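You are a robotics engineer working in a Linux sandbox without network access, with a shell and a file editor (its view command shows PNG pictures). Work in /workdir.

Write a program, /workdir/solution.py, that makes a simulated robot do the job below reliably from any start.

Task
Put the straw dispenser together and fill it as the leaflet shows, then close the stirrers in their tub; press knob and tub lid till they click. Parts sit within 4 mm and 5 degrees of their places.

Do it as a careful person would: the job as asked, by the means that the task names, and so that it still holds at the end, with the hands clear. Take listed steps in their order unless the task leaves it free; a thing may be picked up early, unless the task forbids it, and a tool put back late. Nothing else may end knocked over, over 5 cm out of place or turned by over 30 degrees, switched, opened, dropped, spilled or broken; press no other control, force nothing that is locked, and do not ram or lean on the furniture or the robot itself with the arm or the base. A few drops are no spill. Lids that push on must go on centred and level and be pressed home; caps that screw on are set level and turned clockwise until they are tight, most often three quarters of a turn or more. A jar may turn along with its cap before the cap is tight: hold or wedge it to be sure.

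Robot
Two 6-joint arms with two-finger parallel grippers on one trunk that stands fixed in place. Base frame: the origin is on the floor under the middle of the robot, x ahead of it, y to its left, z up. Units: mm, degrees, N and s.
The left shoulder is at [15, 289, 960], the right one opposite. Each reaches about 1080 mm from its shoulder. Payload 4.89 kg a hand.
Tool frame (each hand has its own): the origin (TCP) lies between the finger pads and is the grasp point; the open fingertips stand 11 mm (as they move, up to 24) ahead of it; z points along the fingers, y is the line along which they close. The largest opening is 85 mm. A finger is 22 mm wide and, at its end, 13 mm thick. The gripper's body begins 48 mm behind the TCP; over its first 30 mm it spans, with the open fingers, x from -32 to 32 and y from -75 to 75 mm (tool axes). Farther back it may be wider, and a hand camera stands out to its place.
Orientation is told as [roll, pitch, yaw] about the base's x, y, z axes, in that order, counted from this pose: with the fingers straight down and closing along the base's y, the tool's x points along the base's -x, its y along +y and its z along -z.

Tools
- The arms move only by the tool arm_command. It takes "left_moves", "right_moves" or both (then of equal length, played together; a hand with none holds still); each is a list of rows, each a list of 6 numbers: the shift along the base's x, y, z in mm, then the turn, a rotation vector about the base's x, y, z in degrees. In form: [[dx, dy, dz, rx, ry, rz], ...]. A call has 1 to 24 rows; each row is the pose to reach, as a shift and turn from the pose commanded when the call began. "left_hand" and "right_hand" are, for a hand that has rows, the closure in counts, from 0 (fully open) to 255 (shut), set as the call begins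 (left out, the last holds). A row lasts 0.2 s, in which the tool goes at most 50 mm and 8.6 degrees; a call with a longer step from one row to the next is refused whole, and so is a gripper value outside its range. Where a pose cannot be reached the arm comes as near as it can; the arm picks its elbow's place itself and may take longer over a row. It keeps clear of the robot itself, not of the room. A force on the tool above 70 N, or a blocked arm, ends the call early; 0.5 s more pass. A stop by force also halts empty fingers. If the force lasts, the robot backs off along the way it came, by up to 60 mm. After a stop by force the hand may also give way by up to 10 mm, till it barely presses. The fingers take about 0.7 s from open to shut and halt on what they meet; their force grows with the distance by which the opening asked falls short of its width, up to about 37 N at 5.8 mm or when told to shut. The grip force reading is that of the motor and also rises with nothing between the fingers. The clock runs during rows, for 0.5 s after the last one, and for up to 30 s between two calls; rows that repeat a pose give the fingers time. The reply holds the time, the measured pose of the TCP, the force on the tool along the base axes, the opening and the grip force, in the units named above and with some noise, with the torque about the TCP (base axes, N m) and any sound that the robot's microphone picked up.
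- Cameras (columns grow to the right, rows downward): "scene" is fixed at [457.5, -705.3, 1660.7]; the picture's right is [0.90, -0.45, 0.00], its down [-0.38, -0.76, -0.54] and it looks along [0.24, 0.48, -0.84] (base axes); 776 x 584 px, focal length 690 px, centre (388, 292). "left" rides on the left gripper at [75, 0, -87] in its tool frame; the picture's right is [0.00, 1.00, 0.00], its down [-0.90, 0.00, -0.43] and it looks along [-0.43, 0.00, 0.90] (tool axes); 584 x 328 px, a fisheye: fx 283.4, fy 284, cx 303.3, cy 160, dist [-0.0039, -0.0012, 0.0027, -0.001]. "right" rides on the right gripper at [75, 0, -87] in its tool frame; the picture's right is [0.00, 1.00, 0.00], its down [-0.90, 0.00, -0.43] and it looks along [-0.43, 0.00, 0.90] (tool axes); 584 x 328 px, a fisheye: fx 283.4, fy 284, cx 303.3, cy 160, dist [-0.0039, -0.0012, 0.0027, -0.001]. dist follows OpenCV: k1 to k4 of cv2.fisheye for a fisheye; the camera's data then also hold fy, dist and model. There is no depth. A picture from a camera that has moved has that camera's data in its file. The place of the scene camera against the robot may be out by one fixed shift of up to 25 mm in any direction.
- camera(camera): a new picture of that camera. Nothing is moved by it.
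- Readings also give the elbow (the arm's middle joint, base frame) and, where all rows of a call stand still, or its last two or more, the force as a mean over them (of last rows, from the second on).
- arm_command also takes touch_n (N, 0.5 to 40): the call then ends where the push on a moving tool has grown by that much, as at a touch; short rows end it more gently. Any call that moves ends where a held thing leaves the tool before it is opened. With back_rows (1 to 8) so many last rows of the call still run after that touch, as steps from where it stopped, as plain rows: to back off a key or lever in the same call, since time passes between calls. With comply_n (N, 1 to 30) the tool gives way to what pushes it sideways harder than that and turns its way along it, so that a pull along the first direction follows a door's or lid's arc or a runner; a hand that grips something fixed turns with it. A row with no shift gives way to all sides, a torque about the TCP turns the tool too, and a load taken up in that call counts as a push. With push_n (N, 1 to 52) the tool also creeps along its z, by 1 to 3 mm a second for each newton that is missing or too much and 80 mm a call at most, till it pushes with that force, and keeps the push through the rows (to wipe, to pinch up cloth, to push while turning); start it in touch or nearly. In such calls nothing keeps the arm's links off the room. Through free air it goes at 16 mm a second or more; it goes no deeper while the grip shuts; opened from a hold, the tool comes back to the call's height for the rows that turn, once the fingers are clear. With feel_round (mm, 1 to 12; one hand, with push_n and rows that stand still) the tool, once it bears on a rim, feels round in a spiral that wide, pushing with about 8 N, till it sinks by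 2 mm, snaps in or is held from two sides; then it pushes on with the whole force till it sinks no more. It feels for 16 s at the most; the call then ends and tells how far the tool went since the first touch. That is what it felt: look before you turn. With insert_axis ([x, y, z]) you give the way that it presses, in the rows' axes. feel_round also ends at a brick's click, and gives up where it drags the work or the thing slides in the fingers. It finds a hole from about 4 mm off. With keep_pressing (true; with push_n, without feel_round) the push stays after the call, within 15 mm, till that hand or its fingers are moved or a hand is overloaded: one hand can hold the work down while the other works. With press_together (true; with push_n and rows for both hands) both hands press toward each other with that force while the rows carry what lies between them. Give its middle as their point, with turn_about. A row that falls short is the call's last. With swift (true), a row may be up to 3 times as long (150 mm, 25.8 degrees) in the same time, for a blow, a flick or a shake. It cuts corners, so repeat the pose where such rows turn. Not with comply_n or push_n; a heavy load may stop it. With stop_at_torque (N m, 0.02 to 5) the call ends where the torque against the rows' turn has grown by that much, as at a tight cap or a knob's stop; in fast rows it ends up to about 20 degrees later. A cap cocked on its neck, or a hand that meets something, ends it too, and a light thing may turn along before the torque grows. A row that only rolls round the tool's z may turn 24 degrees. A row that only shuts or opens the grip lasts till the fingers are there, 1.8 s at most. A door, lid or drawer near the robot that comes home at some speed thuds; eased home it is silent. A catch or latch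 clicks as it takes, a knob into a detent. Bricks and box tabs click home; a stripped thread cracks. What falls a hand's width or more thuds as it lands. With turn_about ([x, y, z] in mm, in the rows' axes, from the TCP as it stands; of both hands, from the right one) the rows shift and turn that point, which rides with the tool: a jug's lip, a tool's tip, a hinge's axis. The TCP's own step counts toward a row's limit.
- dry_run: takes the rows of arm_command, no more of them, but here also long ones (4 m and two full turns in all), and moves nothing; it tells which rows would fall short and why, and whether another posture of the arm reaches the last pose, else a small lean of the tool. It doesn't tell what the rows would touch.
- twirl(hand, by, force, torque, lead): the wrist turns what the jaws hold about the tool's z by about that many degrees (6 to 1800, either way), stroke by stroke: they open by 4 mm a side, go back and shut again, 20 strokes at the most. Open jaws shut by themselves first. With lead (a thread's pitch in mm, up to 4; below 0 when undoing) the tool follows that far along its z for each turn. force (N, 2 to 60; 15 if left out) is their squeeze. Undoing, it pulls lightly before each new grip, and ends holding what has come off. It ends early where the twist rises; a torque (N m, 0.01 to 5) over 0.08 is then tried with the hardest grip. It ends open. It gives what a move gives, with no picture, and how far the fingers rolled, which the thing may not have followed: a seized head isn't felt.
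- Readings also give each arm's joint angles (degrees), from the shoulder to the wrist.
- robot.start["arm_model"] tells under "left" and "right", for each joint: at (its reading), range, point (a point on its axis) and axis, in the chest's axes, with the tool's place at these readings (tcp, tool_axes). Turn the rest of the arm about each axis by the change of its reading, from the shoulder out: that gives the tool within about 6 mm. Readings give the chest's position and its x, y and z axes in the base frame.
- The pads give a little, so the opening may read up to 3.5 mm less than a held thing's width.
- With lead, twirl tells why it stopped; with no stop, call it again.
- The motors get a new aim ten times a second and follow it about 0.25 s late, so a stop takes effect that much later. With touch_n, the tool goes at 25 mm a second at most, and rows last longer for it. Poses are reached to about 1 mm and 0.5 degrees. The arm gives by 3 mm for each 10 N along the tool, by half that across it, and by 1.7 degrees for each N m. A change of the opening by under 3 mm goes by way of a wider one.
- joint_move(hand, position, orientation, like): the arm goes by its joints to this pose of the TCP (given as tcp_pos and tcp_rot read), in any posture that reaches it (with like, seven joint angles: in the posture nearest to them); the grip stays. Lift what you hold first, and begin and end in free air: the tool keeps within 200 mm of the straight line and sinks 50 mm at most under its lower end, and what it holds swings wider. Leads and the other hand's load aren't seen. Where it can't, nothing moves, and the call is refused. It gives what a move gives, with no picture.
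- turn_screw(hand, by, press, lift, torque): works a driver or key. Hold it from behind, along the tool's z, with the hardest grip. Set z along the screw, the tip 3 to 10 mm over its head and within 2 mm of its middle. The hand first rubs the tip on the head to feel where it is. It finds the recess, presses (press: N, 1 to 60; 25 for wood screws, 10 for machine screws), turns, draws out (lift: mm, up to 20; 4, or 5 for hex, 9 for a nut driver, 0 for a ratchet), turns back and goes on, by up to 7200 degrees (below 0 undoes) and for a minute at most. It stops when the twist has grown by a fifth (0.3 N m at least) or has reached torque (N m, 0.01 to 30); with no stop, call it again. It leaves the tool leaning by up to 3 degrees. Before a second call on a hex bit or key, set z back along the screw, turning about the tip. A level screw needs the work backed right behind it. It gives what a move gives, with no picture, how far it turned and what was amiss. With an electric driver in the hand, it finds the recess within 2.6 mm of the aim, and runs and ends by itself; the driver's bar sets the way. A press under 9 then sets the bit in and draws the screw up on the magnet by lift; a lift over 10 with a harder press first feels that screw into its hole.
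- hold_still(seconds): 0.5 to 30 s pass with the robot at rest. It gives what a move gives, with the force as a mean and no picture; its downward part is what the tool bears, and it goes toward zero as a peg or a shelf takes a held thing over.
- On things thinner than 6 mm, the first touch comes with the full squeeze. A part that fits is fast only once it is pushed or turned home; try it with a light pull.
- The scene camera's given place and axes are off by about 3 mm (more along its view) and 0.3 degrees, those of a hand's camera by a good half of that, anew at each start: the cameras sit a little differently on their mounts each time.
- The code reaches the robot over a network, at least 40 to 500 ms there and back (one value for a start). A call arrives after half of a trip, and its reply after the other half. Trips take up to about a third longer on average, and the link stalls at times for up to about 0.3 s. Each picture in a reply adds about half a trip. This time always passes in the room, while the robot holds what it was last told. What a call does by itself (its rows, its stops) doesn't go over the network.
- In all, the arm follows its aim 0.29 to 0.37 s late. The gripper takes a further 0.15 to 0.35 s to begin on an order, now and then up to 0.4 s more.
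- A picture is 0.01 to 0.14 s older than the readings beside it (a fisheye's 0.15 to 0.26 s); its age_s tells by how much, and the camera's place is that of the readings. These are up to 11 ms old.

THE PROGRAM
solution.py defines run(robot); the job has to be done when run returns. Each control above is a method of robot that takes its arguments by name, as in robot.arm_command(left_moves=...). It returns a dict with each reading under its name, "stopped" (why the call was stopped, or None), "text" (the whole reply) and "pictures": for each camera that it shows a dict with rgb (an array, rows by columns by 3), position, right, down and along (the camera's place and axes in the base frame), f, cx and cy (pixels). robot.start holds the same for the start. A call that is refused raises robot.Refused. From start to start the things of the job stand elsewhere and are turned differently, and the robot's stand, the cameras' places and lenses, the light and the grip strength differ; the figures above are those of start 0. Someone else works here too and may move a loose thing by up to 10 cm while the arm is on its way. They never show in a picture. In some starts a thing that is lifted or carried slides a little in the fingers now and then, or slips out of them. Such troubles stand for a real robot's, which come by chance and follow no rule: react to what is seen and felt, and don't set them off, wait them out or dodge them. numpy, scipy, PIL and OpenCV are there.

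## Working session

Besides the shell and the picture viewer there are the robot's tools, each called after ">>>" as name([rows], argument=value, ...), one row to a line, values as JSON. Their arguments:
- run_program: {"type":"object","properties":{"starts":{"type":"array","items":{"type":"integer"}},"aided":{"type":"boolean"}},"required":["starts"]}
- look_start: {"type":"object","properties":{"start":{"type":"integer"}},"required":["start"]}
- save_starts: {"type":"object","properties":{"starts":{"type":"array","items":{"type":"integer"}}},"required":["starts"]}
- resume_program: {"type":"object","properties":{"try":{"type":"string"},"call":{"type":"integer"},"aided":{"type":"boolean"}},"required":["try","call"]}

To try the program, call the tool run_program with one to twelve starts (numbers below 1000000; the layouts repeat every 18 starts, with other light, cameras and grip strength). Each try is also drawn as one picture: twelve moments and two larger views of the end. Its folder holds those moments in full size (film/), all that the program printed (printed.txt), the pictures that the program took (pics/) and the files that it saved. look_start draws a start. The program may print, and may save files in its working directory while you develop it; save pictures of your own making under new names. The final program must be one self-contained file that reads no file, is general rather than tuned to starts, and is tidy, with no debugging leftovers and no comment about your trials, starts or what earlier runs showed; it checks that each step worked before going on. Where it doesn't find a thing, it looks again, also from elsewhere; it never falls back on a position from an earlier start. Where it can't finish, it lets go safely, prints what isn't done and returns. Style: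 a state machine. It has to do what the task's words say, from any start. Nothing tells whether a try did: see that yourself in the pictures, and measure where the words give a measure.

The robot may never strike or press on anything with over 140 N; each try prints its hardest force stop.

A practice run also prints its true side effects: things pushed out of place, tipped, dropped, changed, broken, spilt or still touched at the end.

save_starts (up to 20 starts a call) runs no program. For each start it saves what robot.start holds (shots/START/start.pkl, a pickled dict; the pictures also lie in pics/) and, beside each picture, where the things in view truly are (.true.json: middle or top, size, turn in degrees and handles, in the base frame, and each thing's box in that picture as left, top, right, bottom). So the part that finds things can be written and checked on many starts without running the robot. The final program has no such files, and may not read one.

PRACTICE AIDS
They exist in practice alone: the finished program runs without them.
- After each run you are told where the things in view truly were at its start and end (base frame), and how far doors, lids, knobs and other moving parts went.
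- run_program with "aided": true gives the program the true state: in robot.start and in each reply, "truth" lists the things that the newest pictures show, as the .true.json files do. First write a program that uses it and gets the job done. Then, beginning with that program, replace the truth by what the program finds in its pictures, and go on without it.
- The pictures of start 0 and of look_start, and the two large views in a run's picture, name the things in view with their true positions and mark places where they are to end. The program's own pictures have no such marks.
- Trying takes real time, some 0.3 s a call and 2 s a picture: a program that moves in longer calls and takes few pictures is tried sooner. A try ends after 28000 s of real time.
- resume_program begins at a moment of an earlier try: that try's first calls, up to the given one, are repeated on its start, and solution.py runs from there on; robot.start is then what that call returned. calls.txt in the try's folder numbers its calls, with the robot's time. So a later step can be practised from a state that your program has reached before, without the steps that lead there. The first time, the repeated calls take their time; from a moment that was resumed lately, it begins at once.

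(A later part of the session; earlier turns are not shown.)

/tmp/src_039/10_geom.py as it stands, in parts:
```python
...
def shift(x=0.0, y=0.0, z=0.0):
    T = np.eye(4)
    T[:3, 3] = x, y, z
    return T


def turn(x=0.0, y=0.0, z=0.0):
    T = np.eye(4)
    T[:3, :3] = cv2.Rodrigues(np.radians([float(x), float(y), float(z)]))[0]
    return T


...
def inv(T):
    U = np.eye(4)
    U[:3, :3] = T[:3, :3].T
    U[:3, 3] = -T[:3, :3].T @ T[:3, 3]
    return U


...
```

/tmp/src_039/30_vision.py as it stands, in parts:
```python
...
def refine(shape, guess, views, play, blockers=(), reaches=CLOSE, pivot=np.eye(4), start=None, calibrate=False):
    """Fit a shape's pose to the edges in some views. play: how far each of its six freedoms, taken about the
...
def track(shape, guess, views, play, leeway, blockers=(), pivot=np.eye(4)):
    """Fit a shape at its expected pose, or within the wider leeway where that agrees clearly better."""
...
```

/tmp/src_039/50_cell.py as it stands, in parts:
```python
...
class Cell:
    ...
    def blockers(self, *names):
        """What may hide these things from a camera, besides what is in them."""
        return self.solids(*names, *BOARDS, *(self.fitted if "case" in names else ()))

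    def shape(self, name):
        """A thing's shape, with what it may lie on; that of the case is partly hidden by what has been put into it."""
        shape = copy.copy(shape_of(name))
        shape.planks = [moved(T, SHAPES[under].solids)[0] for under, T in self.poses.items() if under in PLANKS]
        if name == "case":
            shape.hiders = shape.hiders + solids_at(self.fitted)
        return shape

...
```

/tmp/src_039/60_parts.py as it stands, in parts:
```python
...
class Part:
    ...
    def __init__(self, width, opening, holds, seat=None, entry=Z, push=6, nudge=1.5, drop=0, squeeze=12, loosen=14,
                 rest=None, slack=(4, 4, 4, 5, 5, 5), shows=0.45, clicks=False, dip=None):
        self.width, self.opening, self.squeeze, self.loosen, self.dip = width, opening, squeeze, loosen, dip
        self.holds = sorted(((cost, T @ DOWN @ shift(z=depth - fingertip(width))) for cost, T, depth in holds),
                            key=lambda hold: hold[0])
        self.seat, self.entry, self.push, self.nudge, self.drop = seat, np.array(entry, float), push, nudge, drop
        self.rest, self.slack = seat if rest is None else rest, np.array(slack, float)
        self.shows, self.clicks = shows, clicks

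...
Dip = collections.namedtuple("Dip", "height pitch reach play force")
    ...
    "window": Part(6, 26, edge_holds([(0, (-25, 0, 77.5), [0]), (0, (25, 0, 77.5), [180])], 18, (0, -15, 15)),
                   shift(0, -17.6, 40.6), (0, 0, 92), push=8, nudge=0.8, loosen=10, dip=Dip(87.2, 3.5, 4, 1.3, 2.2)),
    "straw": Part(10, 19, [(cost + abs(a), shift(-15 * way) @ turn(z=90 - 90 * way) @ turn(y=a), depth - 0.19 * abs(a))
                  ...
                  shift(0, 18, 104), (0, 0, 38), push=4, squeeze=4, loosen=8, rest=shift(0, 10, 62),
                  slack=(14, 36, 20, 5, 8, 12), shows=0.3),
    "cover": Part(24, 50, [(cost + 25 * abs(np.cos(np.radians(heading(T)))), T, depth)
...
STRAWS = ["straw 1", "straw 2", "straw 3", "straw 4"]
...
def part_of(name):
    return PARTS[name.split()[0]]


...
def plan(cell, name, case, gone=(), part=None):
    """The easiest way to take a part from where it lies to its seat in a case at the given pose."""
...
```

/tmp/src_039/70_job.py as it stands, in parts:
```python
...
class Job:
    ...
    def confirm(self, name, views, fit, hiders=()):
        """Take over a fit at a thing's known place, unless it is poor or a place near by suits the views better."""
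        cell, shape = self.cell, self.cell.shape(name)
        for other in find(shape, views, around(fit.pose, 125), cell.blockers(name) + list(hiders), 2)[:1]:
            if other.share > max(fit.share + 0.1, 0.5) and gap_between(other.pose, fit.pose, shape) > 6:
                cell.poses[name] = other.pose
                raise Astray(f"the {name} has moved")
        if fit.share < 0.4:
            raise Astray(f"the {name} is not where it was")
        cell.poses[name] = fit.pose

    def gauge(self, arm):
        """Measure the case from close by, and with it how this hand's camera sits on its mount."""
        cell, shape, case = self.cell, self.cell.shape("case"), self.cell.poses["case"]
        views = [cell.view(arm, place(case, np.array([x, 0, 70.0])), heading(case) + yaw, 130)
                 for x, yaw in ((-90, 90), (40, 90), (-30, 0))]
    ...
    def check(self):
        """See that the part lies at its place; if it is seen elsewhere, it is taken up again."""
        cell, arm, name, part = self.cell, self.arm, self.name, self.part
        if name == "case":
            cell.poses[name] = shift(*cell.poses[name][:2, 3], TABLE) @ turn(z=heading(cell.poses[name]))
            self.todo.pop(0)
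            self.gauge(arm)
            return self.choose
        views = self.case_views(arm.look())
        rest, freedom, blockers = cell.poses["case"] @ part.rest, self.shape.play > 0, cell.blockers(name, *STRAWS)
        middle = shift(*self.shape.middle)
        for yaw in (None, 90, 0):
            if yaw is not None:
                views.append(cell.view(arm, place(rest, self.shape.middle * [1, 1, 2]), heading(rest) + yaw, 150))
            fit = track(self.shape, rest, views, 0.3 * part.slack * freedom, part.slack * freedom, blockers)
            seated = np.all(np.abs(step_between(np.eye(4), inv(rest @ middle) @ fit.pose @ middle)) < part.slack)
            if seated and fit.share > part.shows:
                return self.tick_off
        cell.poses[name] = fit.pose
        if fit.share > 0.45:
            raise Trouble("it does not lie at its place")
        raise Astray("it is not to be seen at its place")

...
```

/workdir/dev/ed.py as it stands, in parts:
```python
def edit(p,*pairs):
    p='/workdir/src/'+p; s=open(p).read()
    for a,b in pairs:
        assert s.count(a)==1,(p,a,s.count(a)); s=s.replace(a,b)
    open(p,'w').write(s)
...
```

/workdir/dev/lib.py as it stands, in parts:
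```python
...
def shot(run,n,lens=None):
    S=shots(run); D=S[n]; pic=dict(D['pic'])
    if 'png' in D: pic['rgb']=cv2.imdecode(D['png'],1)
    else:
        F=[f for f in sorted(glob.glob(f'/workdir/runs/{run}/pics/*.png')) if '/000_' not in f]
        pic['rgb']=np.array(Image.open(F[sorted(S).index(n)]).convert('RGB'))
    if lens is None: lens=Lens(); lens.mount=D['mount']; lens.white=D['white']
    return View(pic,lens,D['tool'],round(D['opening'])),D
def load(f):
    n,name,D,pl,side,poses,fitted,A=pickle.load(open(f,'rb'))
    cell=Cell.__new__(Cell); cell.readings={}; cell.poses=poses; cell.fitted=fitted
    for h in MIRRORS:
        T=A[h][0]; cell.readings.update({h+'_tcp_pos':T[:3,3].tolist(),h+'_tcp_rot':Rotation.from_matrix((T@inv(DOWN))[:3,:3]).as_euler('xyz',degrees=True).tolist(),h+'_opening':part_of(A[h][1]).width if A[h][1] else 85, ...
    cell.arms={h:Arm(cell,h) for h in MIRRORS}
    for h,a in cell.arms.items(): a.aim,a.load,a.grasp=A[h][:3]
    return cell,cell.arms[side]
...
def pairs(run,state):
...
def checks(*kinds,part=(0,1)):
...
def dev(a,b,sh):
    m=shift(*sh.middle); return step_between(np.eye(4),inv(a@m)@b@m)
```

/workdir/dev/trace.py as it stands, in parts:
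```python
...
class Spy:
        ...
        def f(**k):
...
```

```bash
cd /workdir; cat > /tmp/st.py <<'E'
exec(open('/workdir/dev/lib.py').read())
R=sum((pickle.load(open(f'/tmp/ckstat{k}.pkl','rb')) for k in (0,1)),[])
for name in ['trough','roller','window','straw','cover','tub','bundle']:
    for kind in ('seated','absent'):
        L=[r for r in R if r[1].split()[0]==name and r[2]==kind]
        if not L: continue
        p=part_of(name)
        q=lambda k:np.percentile([r[3][k] for r in L],[0,5,50,95,100])
        ok=[bool(np.all(np.abs(r[3]['df'])<p.slack) and r[3]['far']>p.shows) for r in L]
        okn=[bool(np.all(np.abs(r[3]['dn'])<p.slack) and r[3]['near']>p.shows) for r in L]
        print(name,kind,len(L),'tight',q('tight'),'near',q('near'),'far',q('far'),'ok',sum(ok),'nearok',sum(okn))
        if kind=='seated':
            print('    max|df|',np.abs([r[3]['df'] for r in L]).max(0),' max|dn|',np.abs([r[3]['dn'] for r in L]).max(0))
            for r,o in zip(L,ok):
                if not o: print('      ',r[0],r[1],'%.2f %.2f %.2f'%(r[3]['tight'],r[3]['near'],r[3]['far']),r[3]['dn'],r[3]['df'])
E
python /tmp/st.py
```

```text
trough seated 36 tight [0.62 0.71 0.91 0.97 0.98] near [0.8  0.85 0.95 0.98 0.98] far [0.88 0.89 0.96 0.98 0.98] ok 33 nearok 36
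    max|df| [6.47 1.51 2.19 4.07 1.02 1.07]  max|dn| [2.69 1.33 2.19 4.07 1.02 1.07]
       037_start111 trough 0.69 0.87 0.97 [ 1.34 -1.22 -1.93 -1.45 -0.01  0.03] [ 6.47 -1.27 -2.1  -1.22  0.12 -0.02]
       038_start126 trough 0.72 0.89 0.97 [-1.52 -0.21  0.36 -2.    0.53  0.06] [-4.07  0.07  0.52 -3.23  0.27  0.09]
       039_start147 trough 0.83 0.80 0.98 [-0.08 -1.22 -1.24  0.41  0.02 -0.11] [ 5.17 -1.51 -1.09  1.41 -0.78 -0.41]
roller seated 36 tight [0.36 0.52 0.65 0.8  0.85] near [0.39 0.53 0.67 0.81 0.85] far [0.54 0.58 0.71 0.85 0.86] ok 29 nearok 36
    max|df| [3.62 7.85 9.96 0.   1.81 0.99]  max|dn| [0.71 1.26 3.98 0.   1.45 0.67]
       038_start133 roller 0.68 0.67 0.85 [-0.03  0.36 -1.26 -0.    0.28  0.13] [-0.21  1.26 -4.6   0.    0.04  0.  ]
       039_start146 roller 0.60 0.61 0.80 [ 0.44 -1.   -0.68  0.    0.68  0.08] [ 0.17  0.56 -6.26  0.    0.55 -0.16]
       039_start160 roller 0.58 0.57 0.80 [-0.32  0.16 -3.63  0.    0.12 -0.07] [-0.53  0.5  -5.26 -0.    0.71 -0.  ]
       037_start101 roller 0.69 0.69 0.77 [ 0.09  0.72 -0.56 -0.   -0.36 -0.04] [ 0.36 -4.97  2.78  0.    1.81  0.47]
       037_start103 roller 0.46 0.45 0.56 [ 0.28  0.16  0.33  0.   -0.51 -0.23] [-3.62 -7.85  9.96 -0.    0.65  0.13]
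       037_start109 roller 0.58 0.57 0.79 [ 0.36 -0.39 -1.91  0.   -1.13 -0.48] [ 0.05  0.74 -6.24  0.    0.29 -0.15]
       039_start147 roller 0.57 0.71 0.81 [-0.16  0.46 -3.98 -0.    0.85  0.26] [-0.21  0.72 -5.06 -0.    0.93  0.24]
roller absent 36 tight [0.01 0.03 0.12 0.18 0.19] near [0.01 0.05 0.15 0.4  0.42] far [0.36 0.38 0.43 0.6  0.67] ok 3 nearok 5
window seated 35 tight [0.55 0.63 0.78 0.94 0.95] near [0.56 0.64 0.79 0.96 0.97] far [0.56 0.64 0.79 0.96 0.97] ok 35 nearok 35
    max|df| [2.07 0.75 1.94 0.74 0.59 0.33]  max|dn| [2.07 0.75 1.94 0.74 0.59 0.33]
window absent 36 tight [0.13 0.18 0.27 0.42 0.5 ] near [0.18 0.21 0.27 0.46 0.55] far [0.3  0.38 0.5  0.77 0.81] ok 1 nearok 2
straw seated 140 tight [0.01 0.09 0.41 0.97 0.97] near [0.01 0.09 0.47 0.96 0.97] far [0.01 0.22 0.86 0.96 0.97] ok 114 nearok 109
    max|df| [26.87 22.22 39.73  0.03 21.69  4.42]  max|dn| [2.98 4.28 6.12 0.01 4.43 2.98]
       037_start110 straw 1 0.02 0.01 0.10 [-0.59  1.52 -0.03 -0.   -0.02  0.29] [-0.74 -1.06  4.47 -0.   -0.83  0.19]
       038_start112 straw 3 0.47 0.42 0.75 [ 1.73 -0.55 -1.34  0.    0.1   2.08] [-0.06 -3.49 34.15 -0.   -2.01  0.48]
       038_start112 straw 4 0.41 0.62 0.77 [ 1.32 -1.11 -0.33 -0.   -1.63  0.38] [11.25 -0.77 12.48 -0.   -9.78  0.59]
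       038_start114 straw 2 0.31 0.31 0.74 [ 0.63 -1.54 -0.67 -0.   -0.31  1.34] [  0.38   4.11  17.54  -0.   -11.17   0.61]
       038_start119 straw 1 0.15 0.15 0.15 [-0.94 -0.26  1.58  0.    0.23 -1.86] [-0.94 -0.26  1.58  0.    0.23 -1.86]
       038_start124 straw 2 0.27 0.31 0.84 [-0.18  0.3   0.48 -0.   -0.64  2.2 ] [26.87  3.9  27.39 -0.   -1.05 -0.24]
       038_start133 straw 1 0.06 0.06 0.06 [ 0.2   1.    0.62  0.   -0.03  1.01] [ 0.2   1.    0.62  0.   -0.03  1.01]
       038_start133 straw 2 0.57 0.48 0.71 [-0.53  3.14 -4.36  0.    0.68 -0.09] [-0.68  2.97 14.71  0.01 -9.98 -0.01]
       039_start144 straw 3 0.52 0.53 0.67 [-1.25 -2.57 -2.6   0.    0.68  0.72] [ 3.74  4.28 11.72 -0.   10.93 -0.48]
       039_start146 straw 2 0.27 0.29 0.82 [-1.12  0.49 -0.59 -0.   -0.53  1.76] [24.24  3.95 26.07 -0.   -0.57 -0.32]
       039_start148 straw 1 0.26 0.26 0.26 [ 1.   -2.6   0.16 -0.   -0.06  0.7 ] [ 1.   -2.6   0.16 -0.   -0.06  0.7 ]
       039_start148 straw 3 0.30 0.33 0.80 [ 1.49 -0.65 -1.73 -0.   -0.49  0.23] [ 0.95  3.95 13.41 -0.   -8.64  0.19]
       039_start160 straw 1 0.15 0.15 0.23 [-0.22 -1.17  0.01 -0.   -0.04 -0.12] [-0.53 -5.61 10.06 -0.02 -5.17  4.42]
       037_start101 straw 1 0.07 0.07 0.07 [-0.16  0.72  0.03 -0.    0.08  0.83] [-0.16  0.72  0.03 -0.    0.08  0.83]
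       037_start103 straw 2 0.47 0.37 0.55 [ 0.99 -2.9  -2.85 -0.   -0.74 -0.37] [ -6.39   3.17   6.43   0.01 -21.69   0.92]
       037_start103 straw 3 0.51 0.58 0.79 [ 0.65  3.36  6.12  0.   -4.43  0.41] [  0.46   3.52  18.7    0.   -11.18   0.27]
       037_start105 straw 3 0.33 0.30 0.83 [ 0.37 -1.65 -4.05  0.   -0.92  0.96] [ -0.39   4.26  14.51  -0.   -10.11   0.2 ]
       037_start109 straw 1 0.10 0.10 0.22 [ 0.79 -0.33  0.52  0.   -0.   -0.87] [ 0.55 -1.76  1.39 -0.03 -5.17  1.41]
       037_start111 straw 3 0.41 0.41 0.58 [-0.67  2.76  0.25  0.   -0.9  -0.19] [-9.59 -2.95 39.73  0.   -2.01 -0.38]
       038_start113 straw 3 0.51 0.26 0.72 [ 2.38 -1.09 -2.39 -0.   -0.57  0.61] [ 1.58  3.59 11.68 -0.   -8.04  0.23]
       038_start117 straw 4 0.34 0.34 0.83 [ 1.44 -1.85 -0.56 -0.    0.05  1.29] [20.12  4.37 20.29 -0.   -1.79 -0.02]
       038_start121 straw 1 0.06 0.04 0.04 [ 0.45 -0.16  0.23 -0.   -0.11 -1.93] [ 0.45 -0.16  0.23 -0.   -0.11 -1.93]
       038_start121 straw 3 0.34 0.35 0.61 [-0.18 -0.88 -2.19 -0.    0.46  0.08] [ 0.8   4.32 13.81 -0.    9.52 -0.25]
       039_start152 straw 1 0.01 0.01 0.01 [-2.18  2.09 -0.27 -0.    0.07 -0.03] [-2.18  2.09 -0.27 -0.    0.07 -0.03]
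       039_start158 straw 1 0.03 0.04 0.13 [-1.32  0.51  1.92  0.    0.15  1.08] [-0.26  0.97 20.52  0.    3.4   0.92]
       039_start161 straw 4 0.31 0.23 0.86 [ 0.73 -1.27 -0.51 -0.   -0.13  1.3 ] [23.55  4.06 24.8  -0.   -1.6  -0.25]
straw absent 35 tight [0.   0.   0.   0.01 0.02] near [0.   0.   0.   0.01 0.02] far [0.   0.   0.   0.01 0.02] ok 0 nearok 0
cover seated 35 tight [0.62 0.65 0.83 0.92 0.93] near [0.62 0.68 0.83 0.92 0.94] far [0.73 0.77 0.87 0.92 0.94] ok 35 nearok 35
    max|df| [2.44 1.89 2.34 1.19 0.53 0.57]  max|dn| [1.96 1.89 2.18 1.13 0.4  0.52]
cover absent 35 tight [0.19 0.2  0.32 0.4  0.45] near [0.22 0.25 0.33 0.41 0.5 ] far [0.34 0.39 0.51 0.6  0.66] ok 5 nearok 1
tub seated 35 tight [0.57 0.62 0.76 0.84 0.87] near [0.62 0.66 0.77 0.85 0.86] far [0.76 0.78 0.84 0.91 0.94] ok 35 nearok 35
    max|df| [3.36 2.13 1.69 1.47 2.73 0.  ]  max|dn| [1.74 1.25 1.58 0.9  1.31 0.  ]
tub absent 35 tight [0.08 0.1  0.24 0.45 0.52] near [0.1  0.12 0.27 0.47 0.59] far [0.18 0.21 0.34 0.58 0.83] ok 6 nearok 3
bundle seated 35 tight [0.64 0.72 0.91 0.96 0.96] near [0.75 0.8  0.94 0.96 0.96] far [0.82 0.87 0.94 0.96 0.96] ok 35 nearok 35
    max|df| [3.9  2.83 2.64 2.35 3.03 0.  ]  max|dn| [1.97 2.83 2.64 1.47 1.09 0.  ]
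bundle absent 35 tight [0. 0. 0. 0. 0.] near [0.   0.   0.   0.   0.04] far [0.   0.   0.   0.05 0.08] ok 0 nearok 0
```

```bash
cd /workdir; cat > dev/q.py <<'E'
exec(open('/workdir/dev/lib.py').read())
def test(cell,V,name,off):
    part=part_of(name); sh=cell.shape(name); m=shift(*sh.middle); rest=cell.poses['case']@part.rest@m@inv(off)@inv(m); fr=sh.play>0; bl=cell.blockers(name,*STRAWS)
    tight=refine(sh,rest,V,0.1*part.slack*fr,bl); f=track(sh,rest,V,0.3*part.slack*fr,part.slack*fr,bl)
    return dict(tight=tight.share,far=f.share,df=dev(rest,f.pose,sh))
k=int(sys.argv[1]); out=[]
OFF={'cover':[shift(5,0,6)@turn(y=3),shift(0,5,6)@turn(x=8)],'window':[shift(z=10),shift(0,-6,0)@turn(z=3)],'trough':[shift(6),shift(0,6,0)],'tub':[shift(z=10)],'roller':[shift(z=20)@turn(y=8)]}
for a,cell,V in checks(*OFF,part=(k,2)):
    for j,off in enumerate(OFF[a['name']]): out.append((a['run'],a['name'],j,test(cell,V,a['name'],off)))
pickle.dump(out,open(f'/tmp/ckoff{k}.pkl','wb'))
E
export OMP_NUM_THREADS=1; time (python dev/q.py 0 & python dev/q.py 1; wait)
cat > /tmp/st2.py <<'E'
exec(open('/workdir/dev/lib.py').read())
R=sum((pickle.load(open(f'/tmp/ckoff{k}.pkl','rb')) for k in (0,1)),[])
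for name,j in sorted({(r[1],r[2]) for r in R}):
    L=[r[3] for r in R if r[1]==name and r[2]==j]; p=part_of(name)
    q=lambda v:np.percentile(v,[0,5,25,50,95,100])
    old=[bool(np.all(np.abs(r['df'])<p.slack) and r['far']>p.shows) for r in L]
    print(name,j,len(L),'tight',q([r['tight'] for r in L]),'far-tight',q([r['far']-r['tight'] for r in L]),'old accepts',sum(old),'new',[sum(r['tight']>max(p.shows,r['far']-m) or bool(np.all(np.abs(r['df'])<p.slack) and r['far']>p.shows+.2) for r in L) for m in (.15,.2,.3)])
E
python /tmp/st2.py
```

```text
cover 0 35 tight [0.25 0.26 0.29 0.34 0.43 0.49] far-tight [0.12 0.33 0.42 0.51 0.62 0.64] old accepts 0 new [0, 0, 0]
cover 1 35 tight [0.19 0.22 0.27 0.33 0.4  0.46] far-tight [0.07 0.14 0.26 0.36 0.62 0.7 ] old accepts 3 new [0, np.int64(1), np.int64(1)]
roller 0 36 tight [0.17 0.19 0.24 0.27 0.35 0.35] far-tight [0.19 0.23 0.31 0.36 0.52 0.59] old accepts 11 new [10, 10, np.int64(14)]
trough 0 36 tight [0.62 0.68 0.76 0.8  0.9  0.96] far-tight [0.   0.02 0.1  0.15 0.25 0.3 ] old accepts 12 new [np.int64(19), np.int64(32), np.int64(35)]
trough 1 36 tight [0.2  0.23 0.3  0.37 0.5  0.54] far-tight [0.34 0.43 0.52 0.57 0.73 0.76] old accepts 2 new [2, 2, 2]
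tub 0 35 tight [0.38 0.38 0.42 0.46 0.52 0.56] far-tight [0.12 0.16 0.21 0.28 0.47 0.49] old accepts 5 new [3, np.int64(6), np.int64(13)]
window 0 35 tight [0.3  0.4  0.46 0.6  0.76 0.81] far-tight [-0.    0.    0.02  0.17  0.44  0.46] old accepts 18 new [np.int64(17), np.int64(18), np.int64(23)]
window 1 35 tight [0.18 0.18 0.23 0.27 0.53 0.6 ] far-tight [0.03 0.14 0.22 0.3  0.5  0.54] old accepts 7 new [6, np.int64(7), np.int64(9)]
real	2m38.855s
user	4m55.057s
sys	0m5.830s
```

```bash
cd /workdir; cat dev/ed.py; python - <<'E'
exec(open('dev/ed.py').read())
edit('70_job.py',
('''        """See that the part lies at its place; if it is seen elsewhere, it is taken up again."""
''','''        """See that the part lies at its place; if it is seen elsewhere, it is taken up again. Deep in the case, out of
        the fingers' reach, so little of it shows that a free fit wanders: there its outline at the seat decides."""
'''),
('''        rest, freedom, blockers = cell.poses["case"] @ part.rest, self.shape.play > 0, cell.blockers(name, *STRAWS)
        middle = shift(*self.shape.middle)
''','''        rest, blockers = self.base @ part.rest, cell.blockers(name, *STRAWS)
        leeway, middle = part.slack * (self.shape.play > 0), shift(*self.shape.middle)
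'''),
('''0.3 * part.slack * freedom, part.slack * freedom, blockers)''','''0.3 * leeway, leeway, blockers)'''),
('''        cell.poses[name] = fit.pose
        if fit.share > 0.45:
''','''        cell.poses[name] = fit.pose
        out_of_reach = plan(cell, name, self.base).side is None
        if out_of_reach and refine(self.shape, rest, views, 0.1 * leeway, blockers).share > part.shows:
            return self.tick_off
        if fit.share > 0.45:
'''))
edit('60_parts.py',
('slack=(4, 4, 4, 5, 5, 5), shows=0.45,','slack=(4, 4, 4, 5, 5, 5), shows=0.55,'),
('''                   shift(0, -17.6, 40.6), (0, 0, 92), push=8, nudge=0.8, loosen=10, dip=Dip(87.2, 3.5, 4, 1.3, 2.2)),''',
'''                   shift(0, -17.6, 40.6), (0, 0, 92), push=8, nudge=0.8, loosen=10, shows=0.45,
                   dip=Dip(87.2, 3.5, 4, 1.3, 2.2)),'''),
('slack=(14, 36, 20, 5, 8, 12), shows=0.3)','slack=(14, 36, 20, 5, 8, 12), shows=0.15)'))
E
cat dev/trace.py; cat dev/tr.sh; grep -n "check" runs/039_start147/trace.txt | head -20
```

```text
def edit(p,*pairs):
    p='/workdir/src/'+p; s=open(p).read()
    for a,b in pairs:
        assert s.count(a)==1,(p,a,s.count(a)); s=s.replace(a,b)
    open(p,'w').write(s)
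def between(p,a,b,new):
    p='/workdir/src/'+p; s=open(p).read(); i=s.index(a); j=s.index(b,i) if b else len(s); open(p,'w').write(s[:i]+new+s[j:])


# ---- development tracing (not part of the final program)
import pickle, os, sys, time, traceback, warnings
warnings.filterwarnings("ignore","Gimbal")
np.set_printoptions(precision=1, suppress=True, linewidth=200)
LOG=open('trace.txt','w',buffering=1)
def log(*a): print(*a,file=LOG)
def fmt(T):
    e=Rotation.from_matrix(T[:3,:3]).as_euler('xyz',degrees=True); return '[%.1f %.1f %.1f|%.1f %.1f %.1f]'%(*T[:3,3],*e)
KNOWN=('tcp_pos','tcp_rot','ft_force','wrist_torque','opening:','finger_force','joint angles','elbow','chest','joints allow','mean','truth')
TRUE={'case':'case','trough':'trough','roller':'grooved','knob':'knob','window':'window','straw':'jumbo','cover':'cover','tub':'stirrer tub','bundle':'bundle','lid':'tub lid'}
class Spy:
    def __init__(s,robot): s.robot=robot; s.start=robot.start; s.n=0; s.Refused=robot.Refused; s.job=None; s.shots={}; s.last={}
    def __getattr__(s,name):
        def f(**k):
            s.n+=1; r=getattr(s.robot,name)(**k); j=s.job; cell=j.cell
            if name=='camera':
                a=cell.arms[k['camera']]; p=dict(r['pictures'][k['camera']]); png=cv2.imencode('.png',p.pop('rgb'))[1]
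                s.shots[s.n]=dict(pic=p,png=png,side=a.side,tool=a.tool,opening=a.opening,truth=r.get('truth'),mount=a.lens.mount.copy(),white=a.lens.white,poses=dict(cell.poses),fitted=dict(cell.fitted),grasp=a.grasp,load=a.load,name=j.name,state=s.state)
                o=''; a=j.arm
                for t in r.get('truth') or []:
                    c=np.array(t['centre'])
                    if TRUE.get(j.name.split()[0],'#') in t['name'] and 'board' not in t['name']:
                        if a.load and norm(c-a.tool[:3,3])<120: o+=f" T-inhand {place(inv(a.held),c)} yaw {t['yaw']-heading(a.held):.0f} tilt {t['tilt']}"
                        elif s.state=='check' and 'case' in cell.poses and norm(c-cell.poses['case'][:3,3])<260: o+=f" T-case {place(inv(cell.poses['case']),c)} yaw {t['yaw']-heading(cell.poses['case']):.0f} tilt {t['tilt']}"
                        elif j.name in cell.poses and norm(c-cell.poses[j.name][:3,3])<150 and 'jumbo' not in t['name']: o+=f" T-lying {place(inv(cell.poses[j.name]),c)} yaw {t['yaw']-heading(cell.poses[j.name]):.0f} tilt {t['tilt']}"
                    if 'jumbo' not in t['name']:
                        if t['name'] in s.last and norm(c-s.last[t['name']])>6 and TRUE.get(j.name.split()[0],'#') not in t['name']: o+=f" MOVED {t['name']} {c-s.last[t['name']]}"
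                        s.last[t['name']]=c
                log(f"  {s.n} pic {k['camera']}",o)
            else:
                h='left' if 'left_moves' in k else 'right' if 'right_moves' in k else k.get('hand',j.arm.side)
                ex=[l[:90] for l in r['text'].split('\n') if l and not any(w in l for w in KNOWN) and not l.startswith('t:')]
                old=cell.readings; cell.readings=r; a=cell.arms[h]; C=cell.poses.get('case',np.eye(4))
                if ex or 'touch_n' in k or s.state not in('survey','locate','choose'):
                    log(f"  {s.n} t{r['t']:.0f} {h[0]}{len(k.get(h+'_moves',[]))}{'T' if 'touch_n' in k else ''}",fmt(inv(C)@a.held) if a.load else fmt(inv(C)@a.tool@DOWN),f"F{C[:3,:3].T@np.array(r[h+'_ft_force'])} M{(C[:3,:3].T@np.array(r[h+'_wrist_torque'])*100).round().astype(int)} o{r[h+'_opening']} g{r[h+'_finger_force']}",*ex)
                cell.readings=old
            return r
        return f
_SH={id(v.outline):k for k,v in SHAPES.items()}
def _traced(fn):
    def g(shape,guess,views,*a,**k):
        f=fn(shape,guess,views,*a,**k); who=sys._getframe(1).f_code.co_name
        if who not in('track','find','refine_either_way','g','<listcomp>') and not (who=='case_views' and len(views)==1 and 'pivot' in k and max(np.abs(step_between(guess,f.pose)[:3]))<1.5): log(f'    {fn.__name__}@{who} {_SH.get(id(shape.outline))} x{len(views)} d{fmt(inv(guess)@f.pose)} share {f.share:.2f} merit {f.merit:.0f}')
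        return f
    return g
refine=_traced(refine); refine_either_way=_traced(refine_either_way)
_track=track
def track(shape,guess,*a,**k):
    f=_track(shape,guess,*a,**k)
    if sys._getframe(1).f_code.co_name!='align': log('    tracked',fmt(inv(guess)@f.pose),round(f.share,2))
    return f
_find=find
def find(shape,views,*a,**k):
    F=_find(shape,views,*a,**k)
    if sys._getframe(1).f_code.co_name!='confirm' or shape.outline is not case_outline: log(f'    find {_SH.get(id(shape.outline))}',*[f'{fmt(f.pose)}{f.share:.2f}' for f in F[:4 if shape.outline is straw_outline else 2]])
    return F
def _state(name):
    fn=getattr(Job,name)
    def g(self):
        spy=self.cell.robot; outer='run' in(sys._getframe(1).f_code.co_name,sys._getframe(2).f_code.co_name if sys._getframe(1).f_code.co_name=='_stop' else 0)
        if outer:
            spy.state=name; log(f'== {name} {self.name} n{spy.n} t{self.cell.readings["t"]:.0f} cpu{time.process_time():.0f}')
            if name in('choose','recover','carry'):
                self.cell.robot=None; pickle.dump((spy.n,name,{k:v for k,v in vars(self).items() if k not in('cell','arm','views','plan')},tuple(self.plan._replace(then=self.plan.then and tuple(self.plan.then))),self.arm.side,self.cell.poses,self.cell.fitted,{s:(a.aim,a.load,a.grasp,vars(a.lens),a.open_view and {k:v for k,v in vars(a.open_view).items() if k not in('image','lens','free')}|{'free':cv2.imencode('.png',a.open_view.free.astype(np.uint8))[1]}) for s,a in self.cell.arms.items()}),open(f'state_{spy.n}.pkl','wb')); self.cell.robot=spy
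        g0=self.arm.grasp
        try: r=fn(self)
        except Trouble as t: log('!! TROUBLE',t); raise
        if name=='align': log('    slid',fmt(inv(self.arm.grasp)@g0),'watched',self.watched,'obs',fmt(inv(self.cell.poses['case'])@self.cell.other(self.arm).tool@DOWN))
        if name=='choose' and self.plan.side: log('    plan',self.plan.side,round(self.plan.cost),fmt(self.plan.hold@DOWN),self.plan.drop,'HOME' if self.plan.home is not None else '',self.plan.then and 'THEN '+fmt(self.plan.then.pose)+fmt(self.plan.then.hold@DOWN) or '')
        return r
    g.__name__=name; setattr(Job,name,g)
for _n in 'survey arrange choose locate pick carry align insert release check recover finish give_up'.split()+[n for n in('press','thread','put_back','hand_over','tick_off') if hasattr(Job,n)]: _state(_n)
def run(robot):
    spy=Spy(robot); job=Job(spy); spy.job=job; spy.state=''
    try:
        if robot.start['t']>0:
            n,name,D,pl,side,job.cell.poses,job.cell.fitted,A=pickle.load(open(open('/workdir/dev/resume.txt').read().strip(),'rb'))
            spy.n=n; vars(job).update(D); job.plan=Plan(*pl); job.plan=job.plan._replace(then=job.plan.then and Plan(*job.plan.then)); job.arm=job.cell.arms[side]
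            for s,a in job.cell.arms.items(): a.aim,a.load,a.grasp,L,W=A[s]; vars(a.lens).update(L); a.open_view=View.__new__(View); vars(a.open_view).update(W,lens=a.lens,free=cv2.imdecode(W['free'],0).astype(np.float32))
            for b in BOARDS: job.cell.poses[b]=job.cell.poses[b]@turn(z=180*(job.cell.poses[b][0,0]<0))
            if not job.homes:
                import glob; d=os.path.dirname(open('/workdir/dev/resume.txt').read().strip()); job.homes=pickle.load(open(min(glob.glob(d+'/state_*'),key=lambda f:int(f.split('_')[-1][:-4])),'rb'))[5]
            first=[getattr(job,name)]; survey=job.survey
            def start():
                del job.survey; return first[0]
            job.survey=start
        job.run()
    except Exception: log(traceback.format_exc()); raise
    finally: pickle.dump(spy.shots,open('shots.pkl','wb'))
#!/bin/bash
# tr.sh run from-regex count [width]: trace lines, without plain pictures and case fits
awk -v a="$2" '$0~a{p=1} p{print}' /workdir/runs/$1/trace.txt | grep -vE "pic (left|right) *$|@case_views case x2|^    find" | sed -E 's/stopped in row [0-9]+ \((left|right) hand\): the force on the tool changed.*/TOUCH/; s/ cpu[0-9]+//; s/  +/ /g; s/refine(_either_way)?@//; s/ merit -?[0-9]+//; s/-0\.0/0/g; s/ watched True obs/ obs/' | uniq -f3 | head -$3 | cut -c1-${4:-130}
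63:== check case n50 t144 cpu135
109:== check trough n80 t228 cpu150
155:== check roller n107 t302 cpu168
222:== check case n156 t438 cpu404
```

```bash
cd /workdir; python - <<'E'
import glob,re,collections,numpy as np
D=collections.defaultdict(list)
for f in sorted(glob.glob('runs/03[3-9]*/trace.txt')):
    cur=None
    for l in open(f):
        if l.startswith('=='):
            m=re.match(r'== check (\w+)',l); cur=None
            if m: cur=[]; D[m[1]].append((f.split('/')[1],cur))
        elif cur is not None and 'tracked' in l: cur.append(l.strip()[8:])
for k,L in D.items():
    L=[x for x in L if x[1]]
    if not L: continue
    print(k,len(L),collections.Counter(len(c) for _,c in L),'last shares',sorted(float(c[-1].split()[-1]) for _,c in L)[:6])
    for r,c in L:
        if len(c)>2: print('    ',r,c)
E
sed -n 155,175p runs/039_start147/trace.txt | cut -c1-160
```

```text
cover 36 Counter({1: 36}) last shares [0.66, 0.72, 0.72, 0.72, 0.72, 0.75]
trough 36 Counter({1: 33, 2: 3}) last shares [0.88, 0.89, 0.89, 0.92, 0.93, 0.93]
roller 36 Counter({1: 29, 3: 5, 2: 2}) last shares [0.48, 0.51, 0.58, 0.61, 0.62, 0.63]
     037_start109 ['[0.1 0.8 -6.2|-0.0 0.3 -0.1] 0.79', '[0.0 0.8 -6.1|-0.0 0.3 -0.1] 0.78', '[0.4 -0.7 -0.9|0.0 -0.2 -0.3] 0.63']
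     038_start116 ['[-0.5 1.2 -4.0|-0.0 -0.2 0.3] 0.54', '[-0.5 1.1 -4.2|-0.0 -0.1 0.2] 0.51', '[-0.3 0.7 -3.7|0.0 -1.5 -0.2] 0.51']
     038_start133 ['[-0.2 1.3 -4.6|0.0 0.0 0.0] 0.85', '[-0.1 1.4 -4.5|0.0 -0.2 -0.0] 0.8', '[0.1 0.3 -1.0|-0.0 -0.2 0.0] 0.73']
     039_start147 ['[-0.2 0.7 -5.0|0.0 0.9 0.2] 0.81', '[-0.3 0.7 -4.8|0.0 1.0 0.3] 0.66', '[-0.3 0.4 -4.2|0.0 1.0 0.3] 0.65']
     039_start160 ['[-0.5 0.5 -5.2|-0.0 0.7 -0.0] 0.8', '[-0.5 0.2 -4.2|0.0 1.4 0.2] 0.81', '[-0.4 -0.6 -1.3|-0.0 0.6 -0.0] 0.73']
window 37 Counter({1: 31, 2: 4, 3: 2}) last shares [0.47, 0.48, 0.51, 0.53, 0.53, 0.54]
     038_start115 ['[-3.9 -0.3 5.6|-4.0 0.0 -0.1] 0.82', '[-0.1 -11.3 0.8|-8.6 0.1 -0.1] 0.71', '[8.8 1.7 5.2|-2.5 0.3 -0.1] 0.67']
     038_start133 ['[7.7 0.4 5.9|-4.0 -0.0 0.2] 0.85', '[8.0 5.1 5.5|-0.5 -0.0 0.0] 0.77', '[8.0 3.4 5.7|-1.7 0.0 0.1] 0.76']
straw 140 Counter({1: 112, 2: 26, 3: 2}) last shares [0.34, 0.36, 0.37, 0.47, 0.49, 0.5]
     039_start152 ['[-2.2 2.1 -0.3|-0.0 0.1 -0.0] 0.01', '[-2.3 0.3 -3.4|0.0 -0.9 -0.5] 0.03', '[-2.3 -5.5 -4.8|-0.0 1.8 -1.5] 0.8']
     039_start158 ['[-0.3 1.0 19.8|0.0 3.8 0.9] 0.13', '[-1.4 -0.1 -1.1|0.0 0.9 0.5] 0.03', '[-1.8 -8.4 -7.2|0.0 -1.5 -0.5] 0.82']
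tub 36 Counter({1: 34, 2: 1, 3: 1}) last shares [0.75, 0.78, 0.78, 0.79, 0.79, 0.79]
     038_start115 ['[-4.3 -1.2 -2.8|-0.3 2.1 -0.0] 0.88', '[-4.4 -1.4 -2.5|-0.3 2.0 -0.0] 0.86', '[-4.1 -1.7 -2.5|-0.4 1.6 -0.0] 0.87']
bundle 35 Counter({1: 35}) last shares [0.82, 0.86, 0.87, 0.87, 0.88, 0.9]
== check roller n107 t302 cpu168
  108 pic right 
  109 pic left 
    refine@case_views case x2 d[0.0 0.1 0.0|0.0 0.0 0.1] share 0.78 merit 176
    tracked [-0.2 0.7 -5.0|0.0 0.9 0.2] 0.81
  110 t311 l16 [-637.5 -168.0 320.8|-0.2 0.1 -20.3] F[ 0.2 -0.   0.8] M[-1  0  1] o85.2 g0.1
  111 t315 r16 [6.5 14.9 194.6|-0.2 -0.4 89.7] F[ 0.6 -0.4 -0.2] M[-1  1  3] o85.2 g0.1
  112 pic right 
    tracked [-0.3 0.7 -4.8|0.0 1.0 0.3] 0.66
  113 t321 r15 [21.0 0.3 194.5|0.0 -0.1 -0.1] F[ 0.4 -1.   0.8] M[3 4 2] o85.2 g0.0
  114 pic right 
    tracked [-0.3 0.4 -4.2|0.0 1.0 0.3] 0.65
!! TROUBLE it does not lie at its place
== recover roller n114 t321 cpu176
== choose roller n114 t321 cpu176
!! TROUBLE no hand can take it to its seat
== recover roller n114 t321 cpu177
== survey roller n114 t321 cpu177
  116 pic right 
  118 pic right 
  120 pic right 
```

```bash
cd /workdir; sed -i 's/loosen=10, shows=0.45,/loosen=10, shows=0.4,/' src/60_parts.py; cat > dev/q.py <<'E'
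exec(open('/workdir/dev/lib.py').read())
run='039_start147'
n,name,D,pl,side,poses,fitted,A=pickle.load(open(f'/workdir/runs/{run}/state_114.pkl','rb'))
for a,cell,V,D,E in pairs(run,'check'):
    if D['name']=='roller':
        V+=[shot(run,k)[0] for k in (112,114)]
        part=part_of('roller'); sh=cell.shape('roller'); rest=cell.poses['case']@part.rest; lee=part.slack*(sh.play>0); bl=cell.blockers('roller',*STRAWS)
        f=track(sh,rest,V,0.3*lee,lee,bl); cell.snags=[]; cell.poses['roller']=f.pose
        print(f.share,dev(rest,f.pose,sh),plan(cell,'roller',cell.poses['case']).side,refine(sh,rest,V,0.1*lee,bl).share)
E
OMP_NUM_THREADS=1 python dev/q.py; cat dev/mockall.sh; sed -n 1,200p dev/mock.py
```

```text
0.6533942913224647 [-0.27  0.38 -4.26 -0.    0.98  0.3 ] None 0.5450035986381524
#!/bin/bash
cd /workdir; export OMP_NUM_THREADS=1 OPENBLAS_NUM_THREADS=1
seq 0 17 | xargs -P 2 -I{} sh -c "python3 dev/mock.py {} $* 2>&1 | uniq -c | tail -6 | cut -c1-150"
# kinematic mock: python3 dev/mock.py START [fault ...]; vision answers come from the mock's world
import sys,os,glob,pickle,time
_start=int(sys.argv[1]); _FAULTS=sys.argv[2:]
exec(open('/workdir/dev/sv.py').read())
os.makedirs(f'/tmp/mock{_start}',exist_ok=True); os.chdir(f'/tmp/mock{_start}')
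_V,WORLD,_tr=survey(18+_start%18); WORLD={k:v for k,v in WORLD.items()}
WORLD.setdefault('leaflet',shift(1022,-1 if _start%18==1 else -69,740))
_D=pickle.load(open(glob.glob(f'/workdir/runs/01[45]_start{18+_start%18}/survey.pkl')[0],'rb')); _pic=_D[0]['pic']
_S0=pickle.load(open(f'/workdir/shots/{_start%18}/start.pkl','rb'))
_rng=np.random.default_rng(_start); FULL='full' in _FAULTS
def _kind(shape): return next(k.split()[0] for k,v in SHAPES.items() if v.outline is shape.outline)
def _same(shape): return [T for n,T in WORLD.items() if n.split()[0]==_kind(shape)]
def _like(shape,T,guess):
    tw=[T@turn(z=a) for a in np.arange(0,360,shape.period or 2)]
    if _kind(shape)=='bundle': tw+=[U@shift(z=114)@turn(y=180) for U in tw]
    if _kind(shape) in('straw','roller','knob'): tw=[U@turn(x=a) for U in tw for a in range(0,360,5)]
    return min(tw,key=lambda U:apart(U,guess)[1])
_refine,_scatter,_findr=refine,scatter,find; _seen=set()
def _once(key): r=key not in _seen; _seen.add(key); return r or FULL
def refine(shape,guess,views,play,*a,**k):
    if _once((sys._getframe(2).f_code.co_name,sys._getframe(1).f_code.co_name)): _refine(shape,guess,views,play,*a,**{**k,'calibrate':False})
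    T=_like(shape,min(_same(shape),key=lambda U:apart(U,guess)[0]),guess); d=apart(T,guess)
    return Fit(T,90,100) if d[0]<(45 if _kind(shape)=='straw' else 12) and d[1]<15 else Fit(guess,10,100)
def scatter(shape,guess,*a,**k):
    if _once('scatter'): _scatter(shape,guess,*a,**k)
    return guess
def evidence(*a): return 0
def find(shape,views,region,blockers=(),keep=4,yaws=None,hints=(),fallen=False):
    if _once(("find",fallen,bool(hints))): _findr(shape,views[:1],region,blockers,1,yaws,hints,fallen)
    c=np.array([region[0]+region[1],region[2]+region[3]])/2
    return [Fit(T,90,100) for T in sorted(_same(shape),key=lambda T:norm(T[:2,3]-c)) if (fallen or not shape.toppled(T)) and region[0]<T[0,3]<region[1] and region[2]<T[1,3]<region[3] and (not blockers or gap(moved(T,shape.solids),blockers)>-6)]
class Mock:
    class Refused(Exception): pass
    def __init__(s):
        s.T={}; s.o={'left':85,'right':85}; s.held={}; s.t=0; s.lift={}; s.least={}
        for h in MIRRORS: s.T[h]=shift(*_S0[h+'_tcp_pos'])@DOWN
        s.start=s.reply()
    def reply(s,stopped=None,text=''):
        r=dict(t=s.t,stopped=stopped,text=text,pictures={})
        for h,T in s.T.items():
            q=joints_for(h,T); assert q is not None,('unreachable',h,fmt(T))
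            r.update({h+'_tcp_pos':T[:3,3].tolist(),h+'_tcp_rot':Rotation.from_matrix((T@inv(DOWN))[:3,:3]).as_euler('xyz',degrees=True).tolist(),h+'_opening':s.o[h],h+'_finger_force':0,h+'_ft_force':[0,0,-13.5*(s.held.get(h,[0])[0]=='case')],h+'_wrist_torque':[0,0,0],h+'_joint angles':np.insert(q,2,0).tolist()})
        return r
    def camera(s,camera):
        G=s.T[camera]@CAM; r=s.reply(); r['pictures'][camera]=dict(_pic,position=G[:3,3],right=G[:3,0],down=G[:3,1],along=G[:3,2]); return r
    def hold_still(s,seconds): s.t+=seconds; return s.reply()
    def arm_command(s,touch_n=None,**k):
        h='left' if 'left_moves' in k else 'right'; rows=np.array(k[h+'_moves']); assert 1<=len(rows)<=24
        T0=s.T[h]; prev=T0; s.t+=0.2*len(rows)+0.7; text=''
        if h+'_hand' in k:
            w=(255-k[h+'_hand'])/3
            if h in s.held:
                n=s.held[h][0]
                if w>s.o[h]:
                    del s.held[h]; C=WORLD['case']
                    if any(m==n for m,_ in s.held.values()): pass
                    elif n!='case' and apart(WORLD[n],C@part_of(n).seat)[0]<35: WORLD[n]=C@part_of(n).rest
                    elif n!='case': print('   mock: let go of',n,'at',fmt(WORLD[n]))
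            elif w<s.o[h]:
                W=lambda n:(RESCUES[n] if n in RESCUES and lean(WORLD[n])>45 and not s.held else part_of(n)).width
                near=[n for n in WORLD if n.split()[0] in PARTS and w<W(n) and gap(moved(WORLD[n],shape_of(n).solids),[box((-3,-W(n)/2,-5),(3,W(n)/2,fingertip(W(n))),T0)])<0]
                if near: n=min(near,key=lambda n:n=='case'); s.o[h]=W(n); s.held[h]=n,inv(T0)@WORLD[n]; s.lift[h]=WORLD[n].copy()
            if h not in s.held: s.o[h]=w
        for i,row in enumerate(rows):
            T=stepped(T0,row); d=apart(prev,T); assert d[0]<=50.01 and d[1]<=8.61,d; prev=T
            if h in s.held:
                n,G=s.held[h]; U=T@G
                if touch_n and n!='case':
                    C=WORLD['case']; p=part_of(n); e=unit(p.entry); off=(inv(C)@U)[:3,3]-p.seat[:3,3]; depth=off@e
                    if 'catch:'+n in _FAULTS and depth<15 and norm(off)<30: _FAULTS.remove('catch:'+n); return s.reply('touch')
                    if depth<0 and norm(off)<30:
                        s.T[h]=shift(*-depth*(C[:3,:3]@e))@T; WORLD[n]=s.T[h]@G
                        return s.reply('touch','heard: snap' if p.clicks and 'mute:'+n not in _FAULTS else '')
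                if touch_n and n=='case' and U[2,3]<TABLE: s.T[h]=raised(T,TABLE-U[2,3]); WORLD[n]=s.T[h]@G; return s.reply('touch')
                if n=='case':
                    for m in WORLD:
                        if m.split()[0] in PARTS and m!='case' and apart(WORLD[m],WORLD[n]@part_of(m).rest)[0]<1: WORLD[m]=U@part_of(m).rest
                WORLD[n]=U
                if 'late:'+n in _FAULTS and apart(U,WORLD['case']@shift(*part_of(n).entry)@part_of(n).seat)[0]<8: _FAULTS.remove('late:'+n); WORLD[n]=WORLD['case']@part_of(n).rest; del s.held[h]; s.T[h]=T; s.o[h]=0; return s.reply('the held thing left the tool')
                f=[f for f in _FAULTS if f.startswith('slip:'+n)]
                if f and U[2,3]>s.lift[h][2,3]+50:
                    _FAULTS.remove(f[0]); WORLD[n]=shift(8,5,0)@s.lift[h]; del s.held[h]; s.T[h]=T; s.o[h]=0
                    while f[0].endswith(':over') and (lean(WORLD[n])<45 or gap(moved(WORLD[n],shape_of(n).solids),[b for m in WORLD if m!=n and 'board' not in m for b in moved(WORLD[m],shape_of(m).solids)])<3): WORLD[n]=shift(*_rng.normal(size=2)*25)@shift(*s.lift[h][:2,3],0)@turn(z=heading(s.lift[h])+_rng.normal()*20+180*_rng.integers(2))@(shift(0,30,BOARD+24)@turn(x=103) if n=='window' else shift(z=TABLE+49)@turn(x=137)) if n in RESCUES else shift(*_rng.normal(size=2)*25)@shift(*s.lift[h][:2,3],0)@shift(-45,20,TABLE+{'tub':29,'bundle':20,'knob':20}[n])@turn(z=_rng.uniform(0,360))@turn(y=-90 if n=='knob' and 'up' not in _FAULTS else 90)
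                    return s.reply('the held thing left the tool')
            if touch_n and touch_n>30 and h not in s.held and T[2,3]-24<WORLD['lid'][2,3]+12: s.T[h]=T; return s.reply('touch','' if 'deaf' in _FAULTS and not _FAULTS.remove('deaf') else 'heard: snap')
            s.T[h]=T
        for f in [f for f in _FAULTS if f.startswith('move:')]:
            _,n,when=f.split(':')
            if s.t>float(when): _FAULTS.remove(f); WORLD[n]=shift(-30,12)@WORLD[n]; print('   mock: moved',n)
        return s.reply()
exec(open('/workdir/dev/trace.py').read())
_t=time.time(); run(Mock()); print('start',_start,'cpu',round(time.time()-_t),[l for l in open('trace.txt') if l.startswith('==')][-1].strip(),'unwatched',sum('watched False' in l for l in open('trace.txt')))
```

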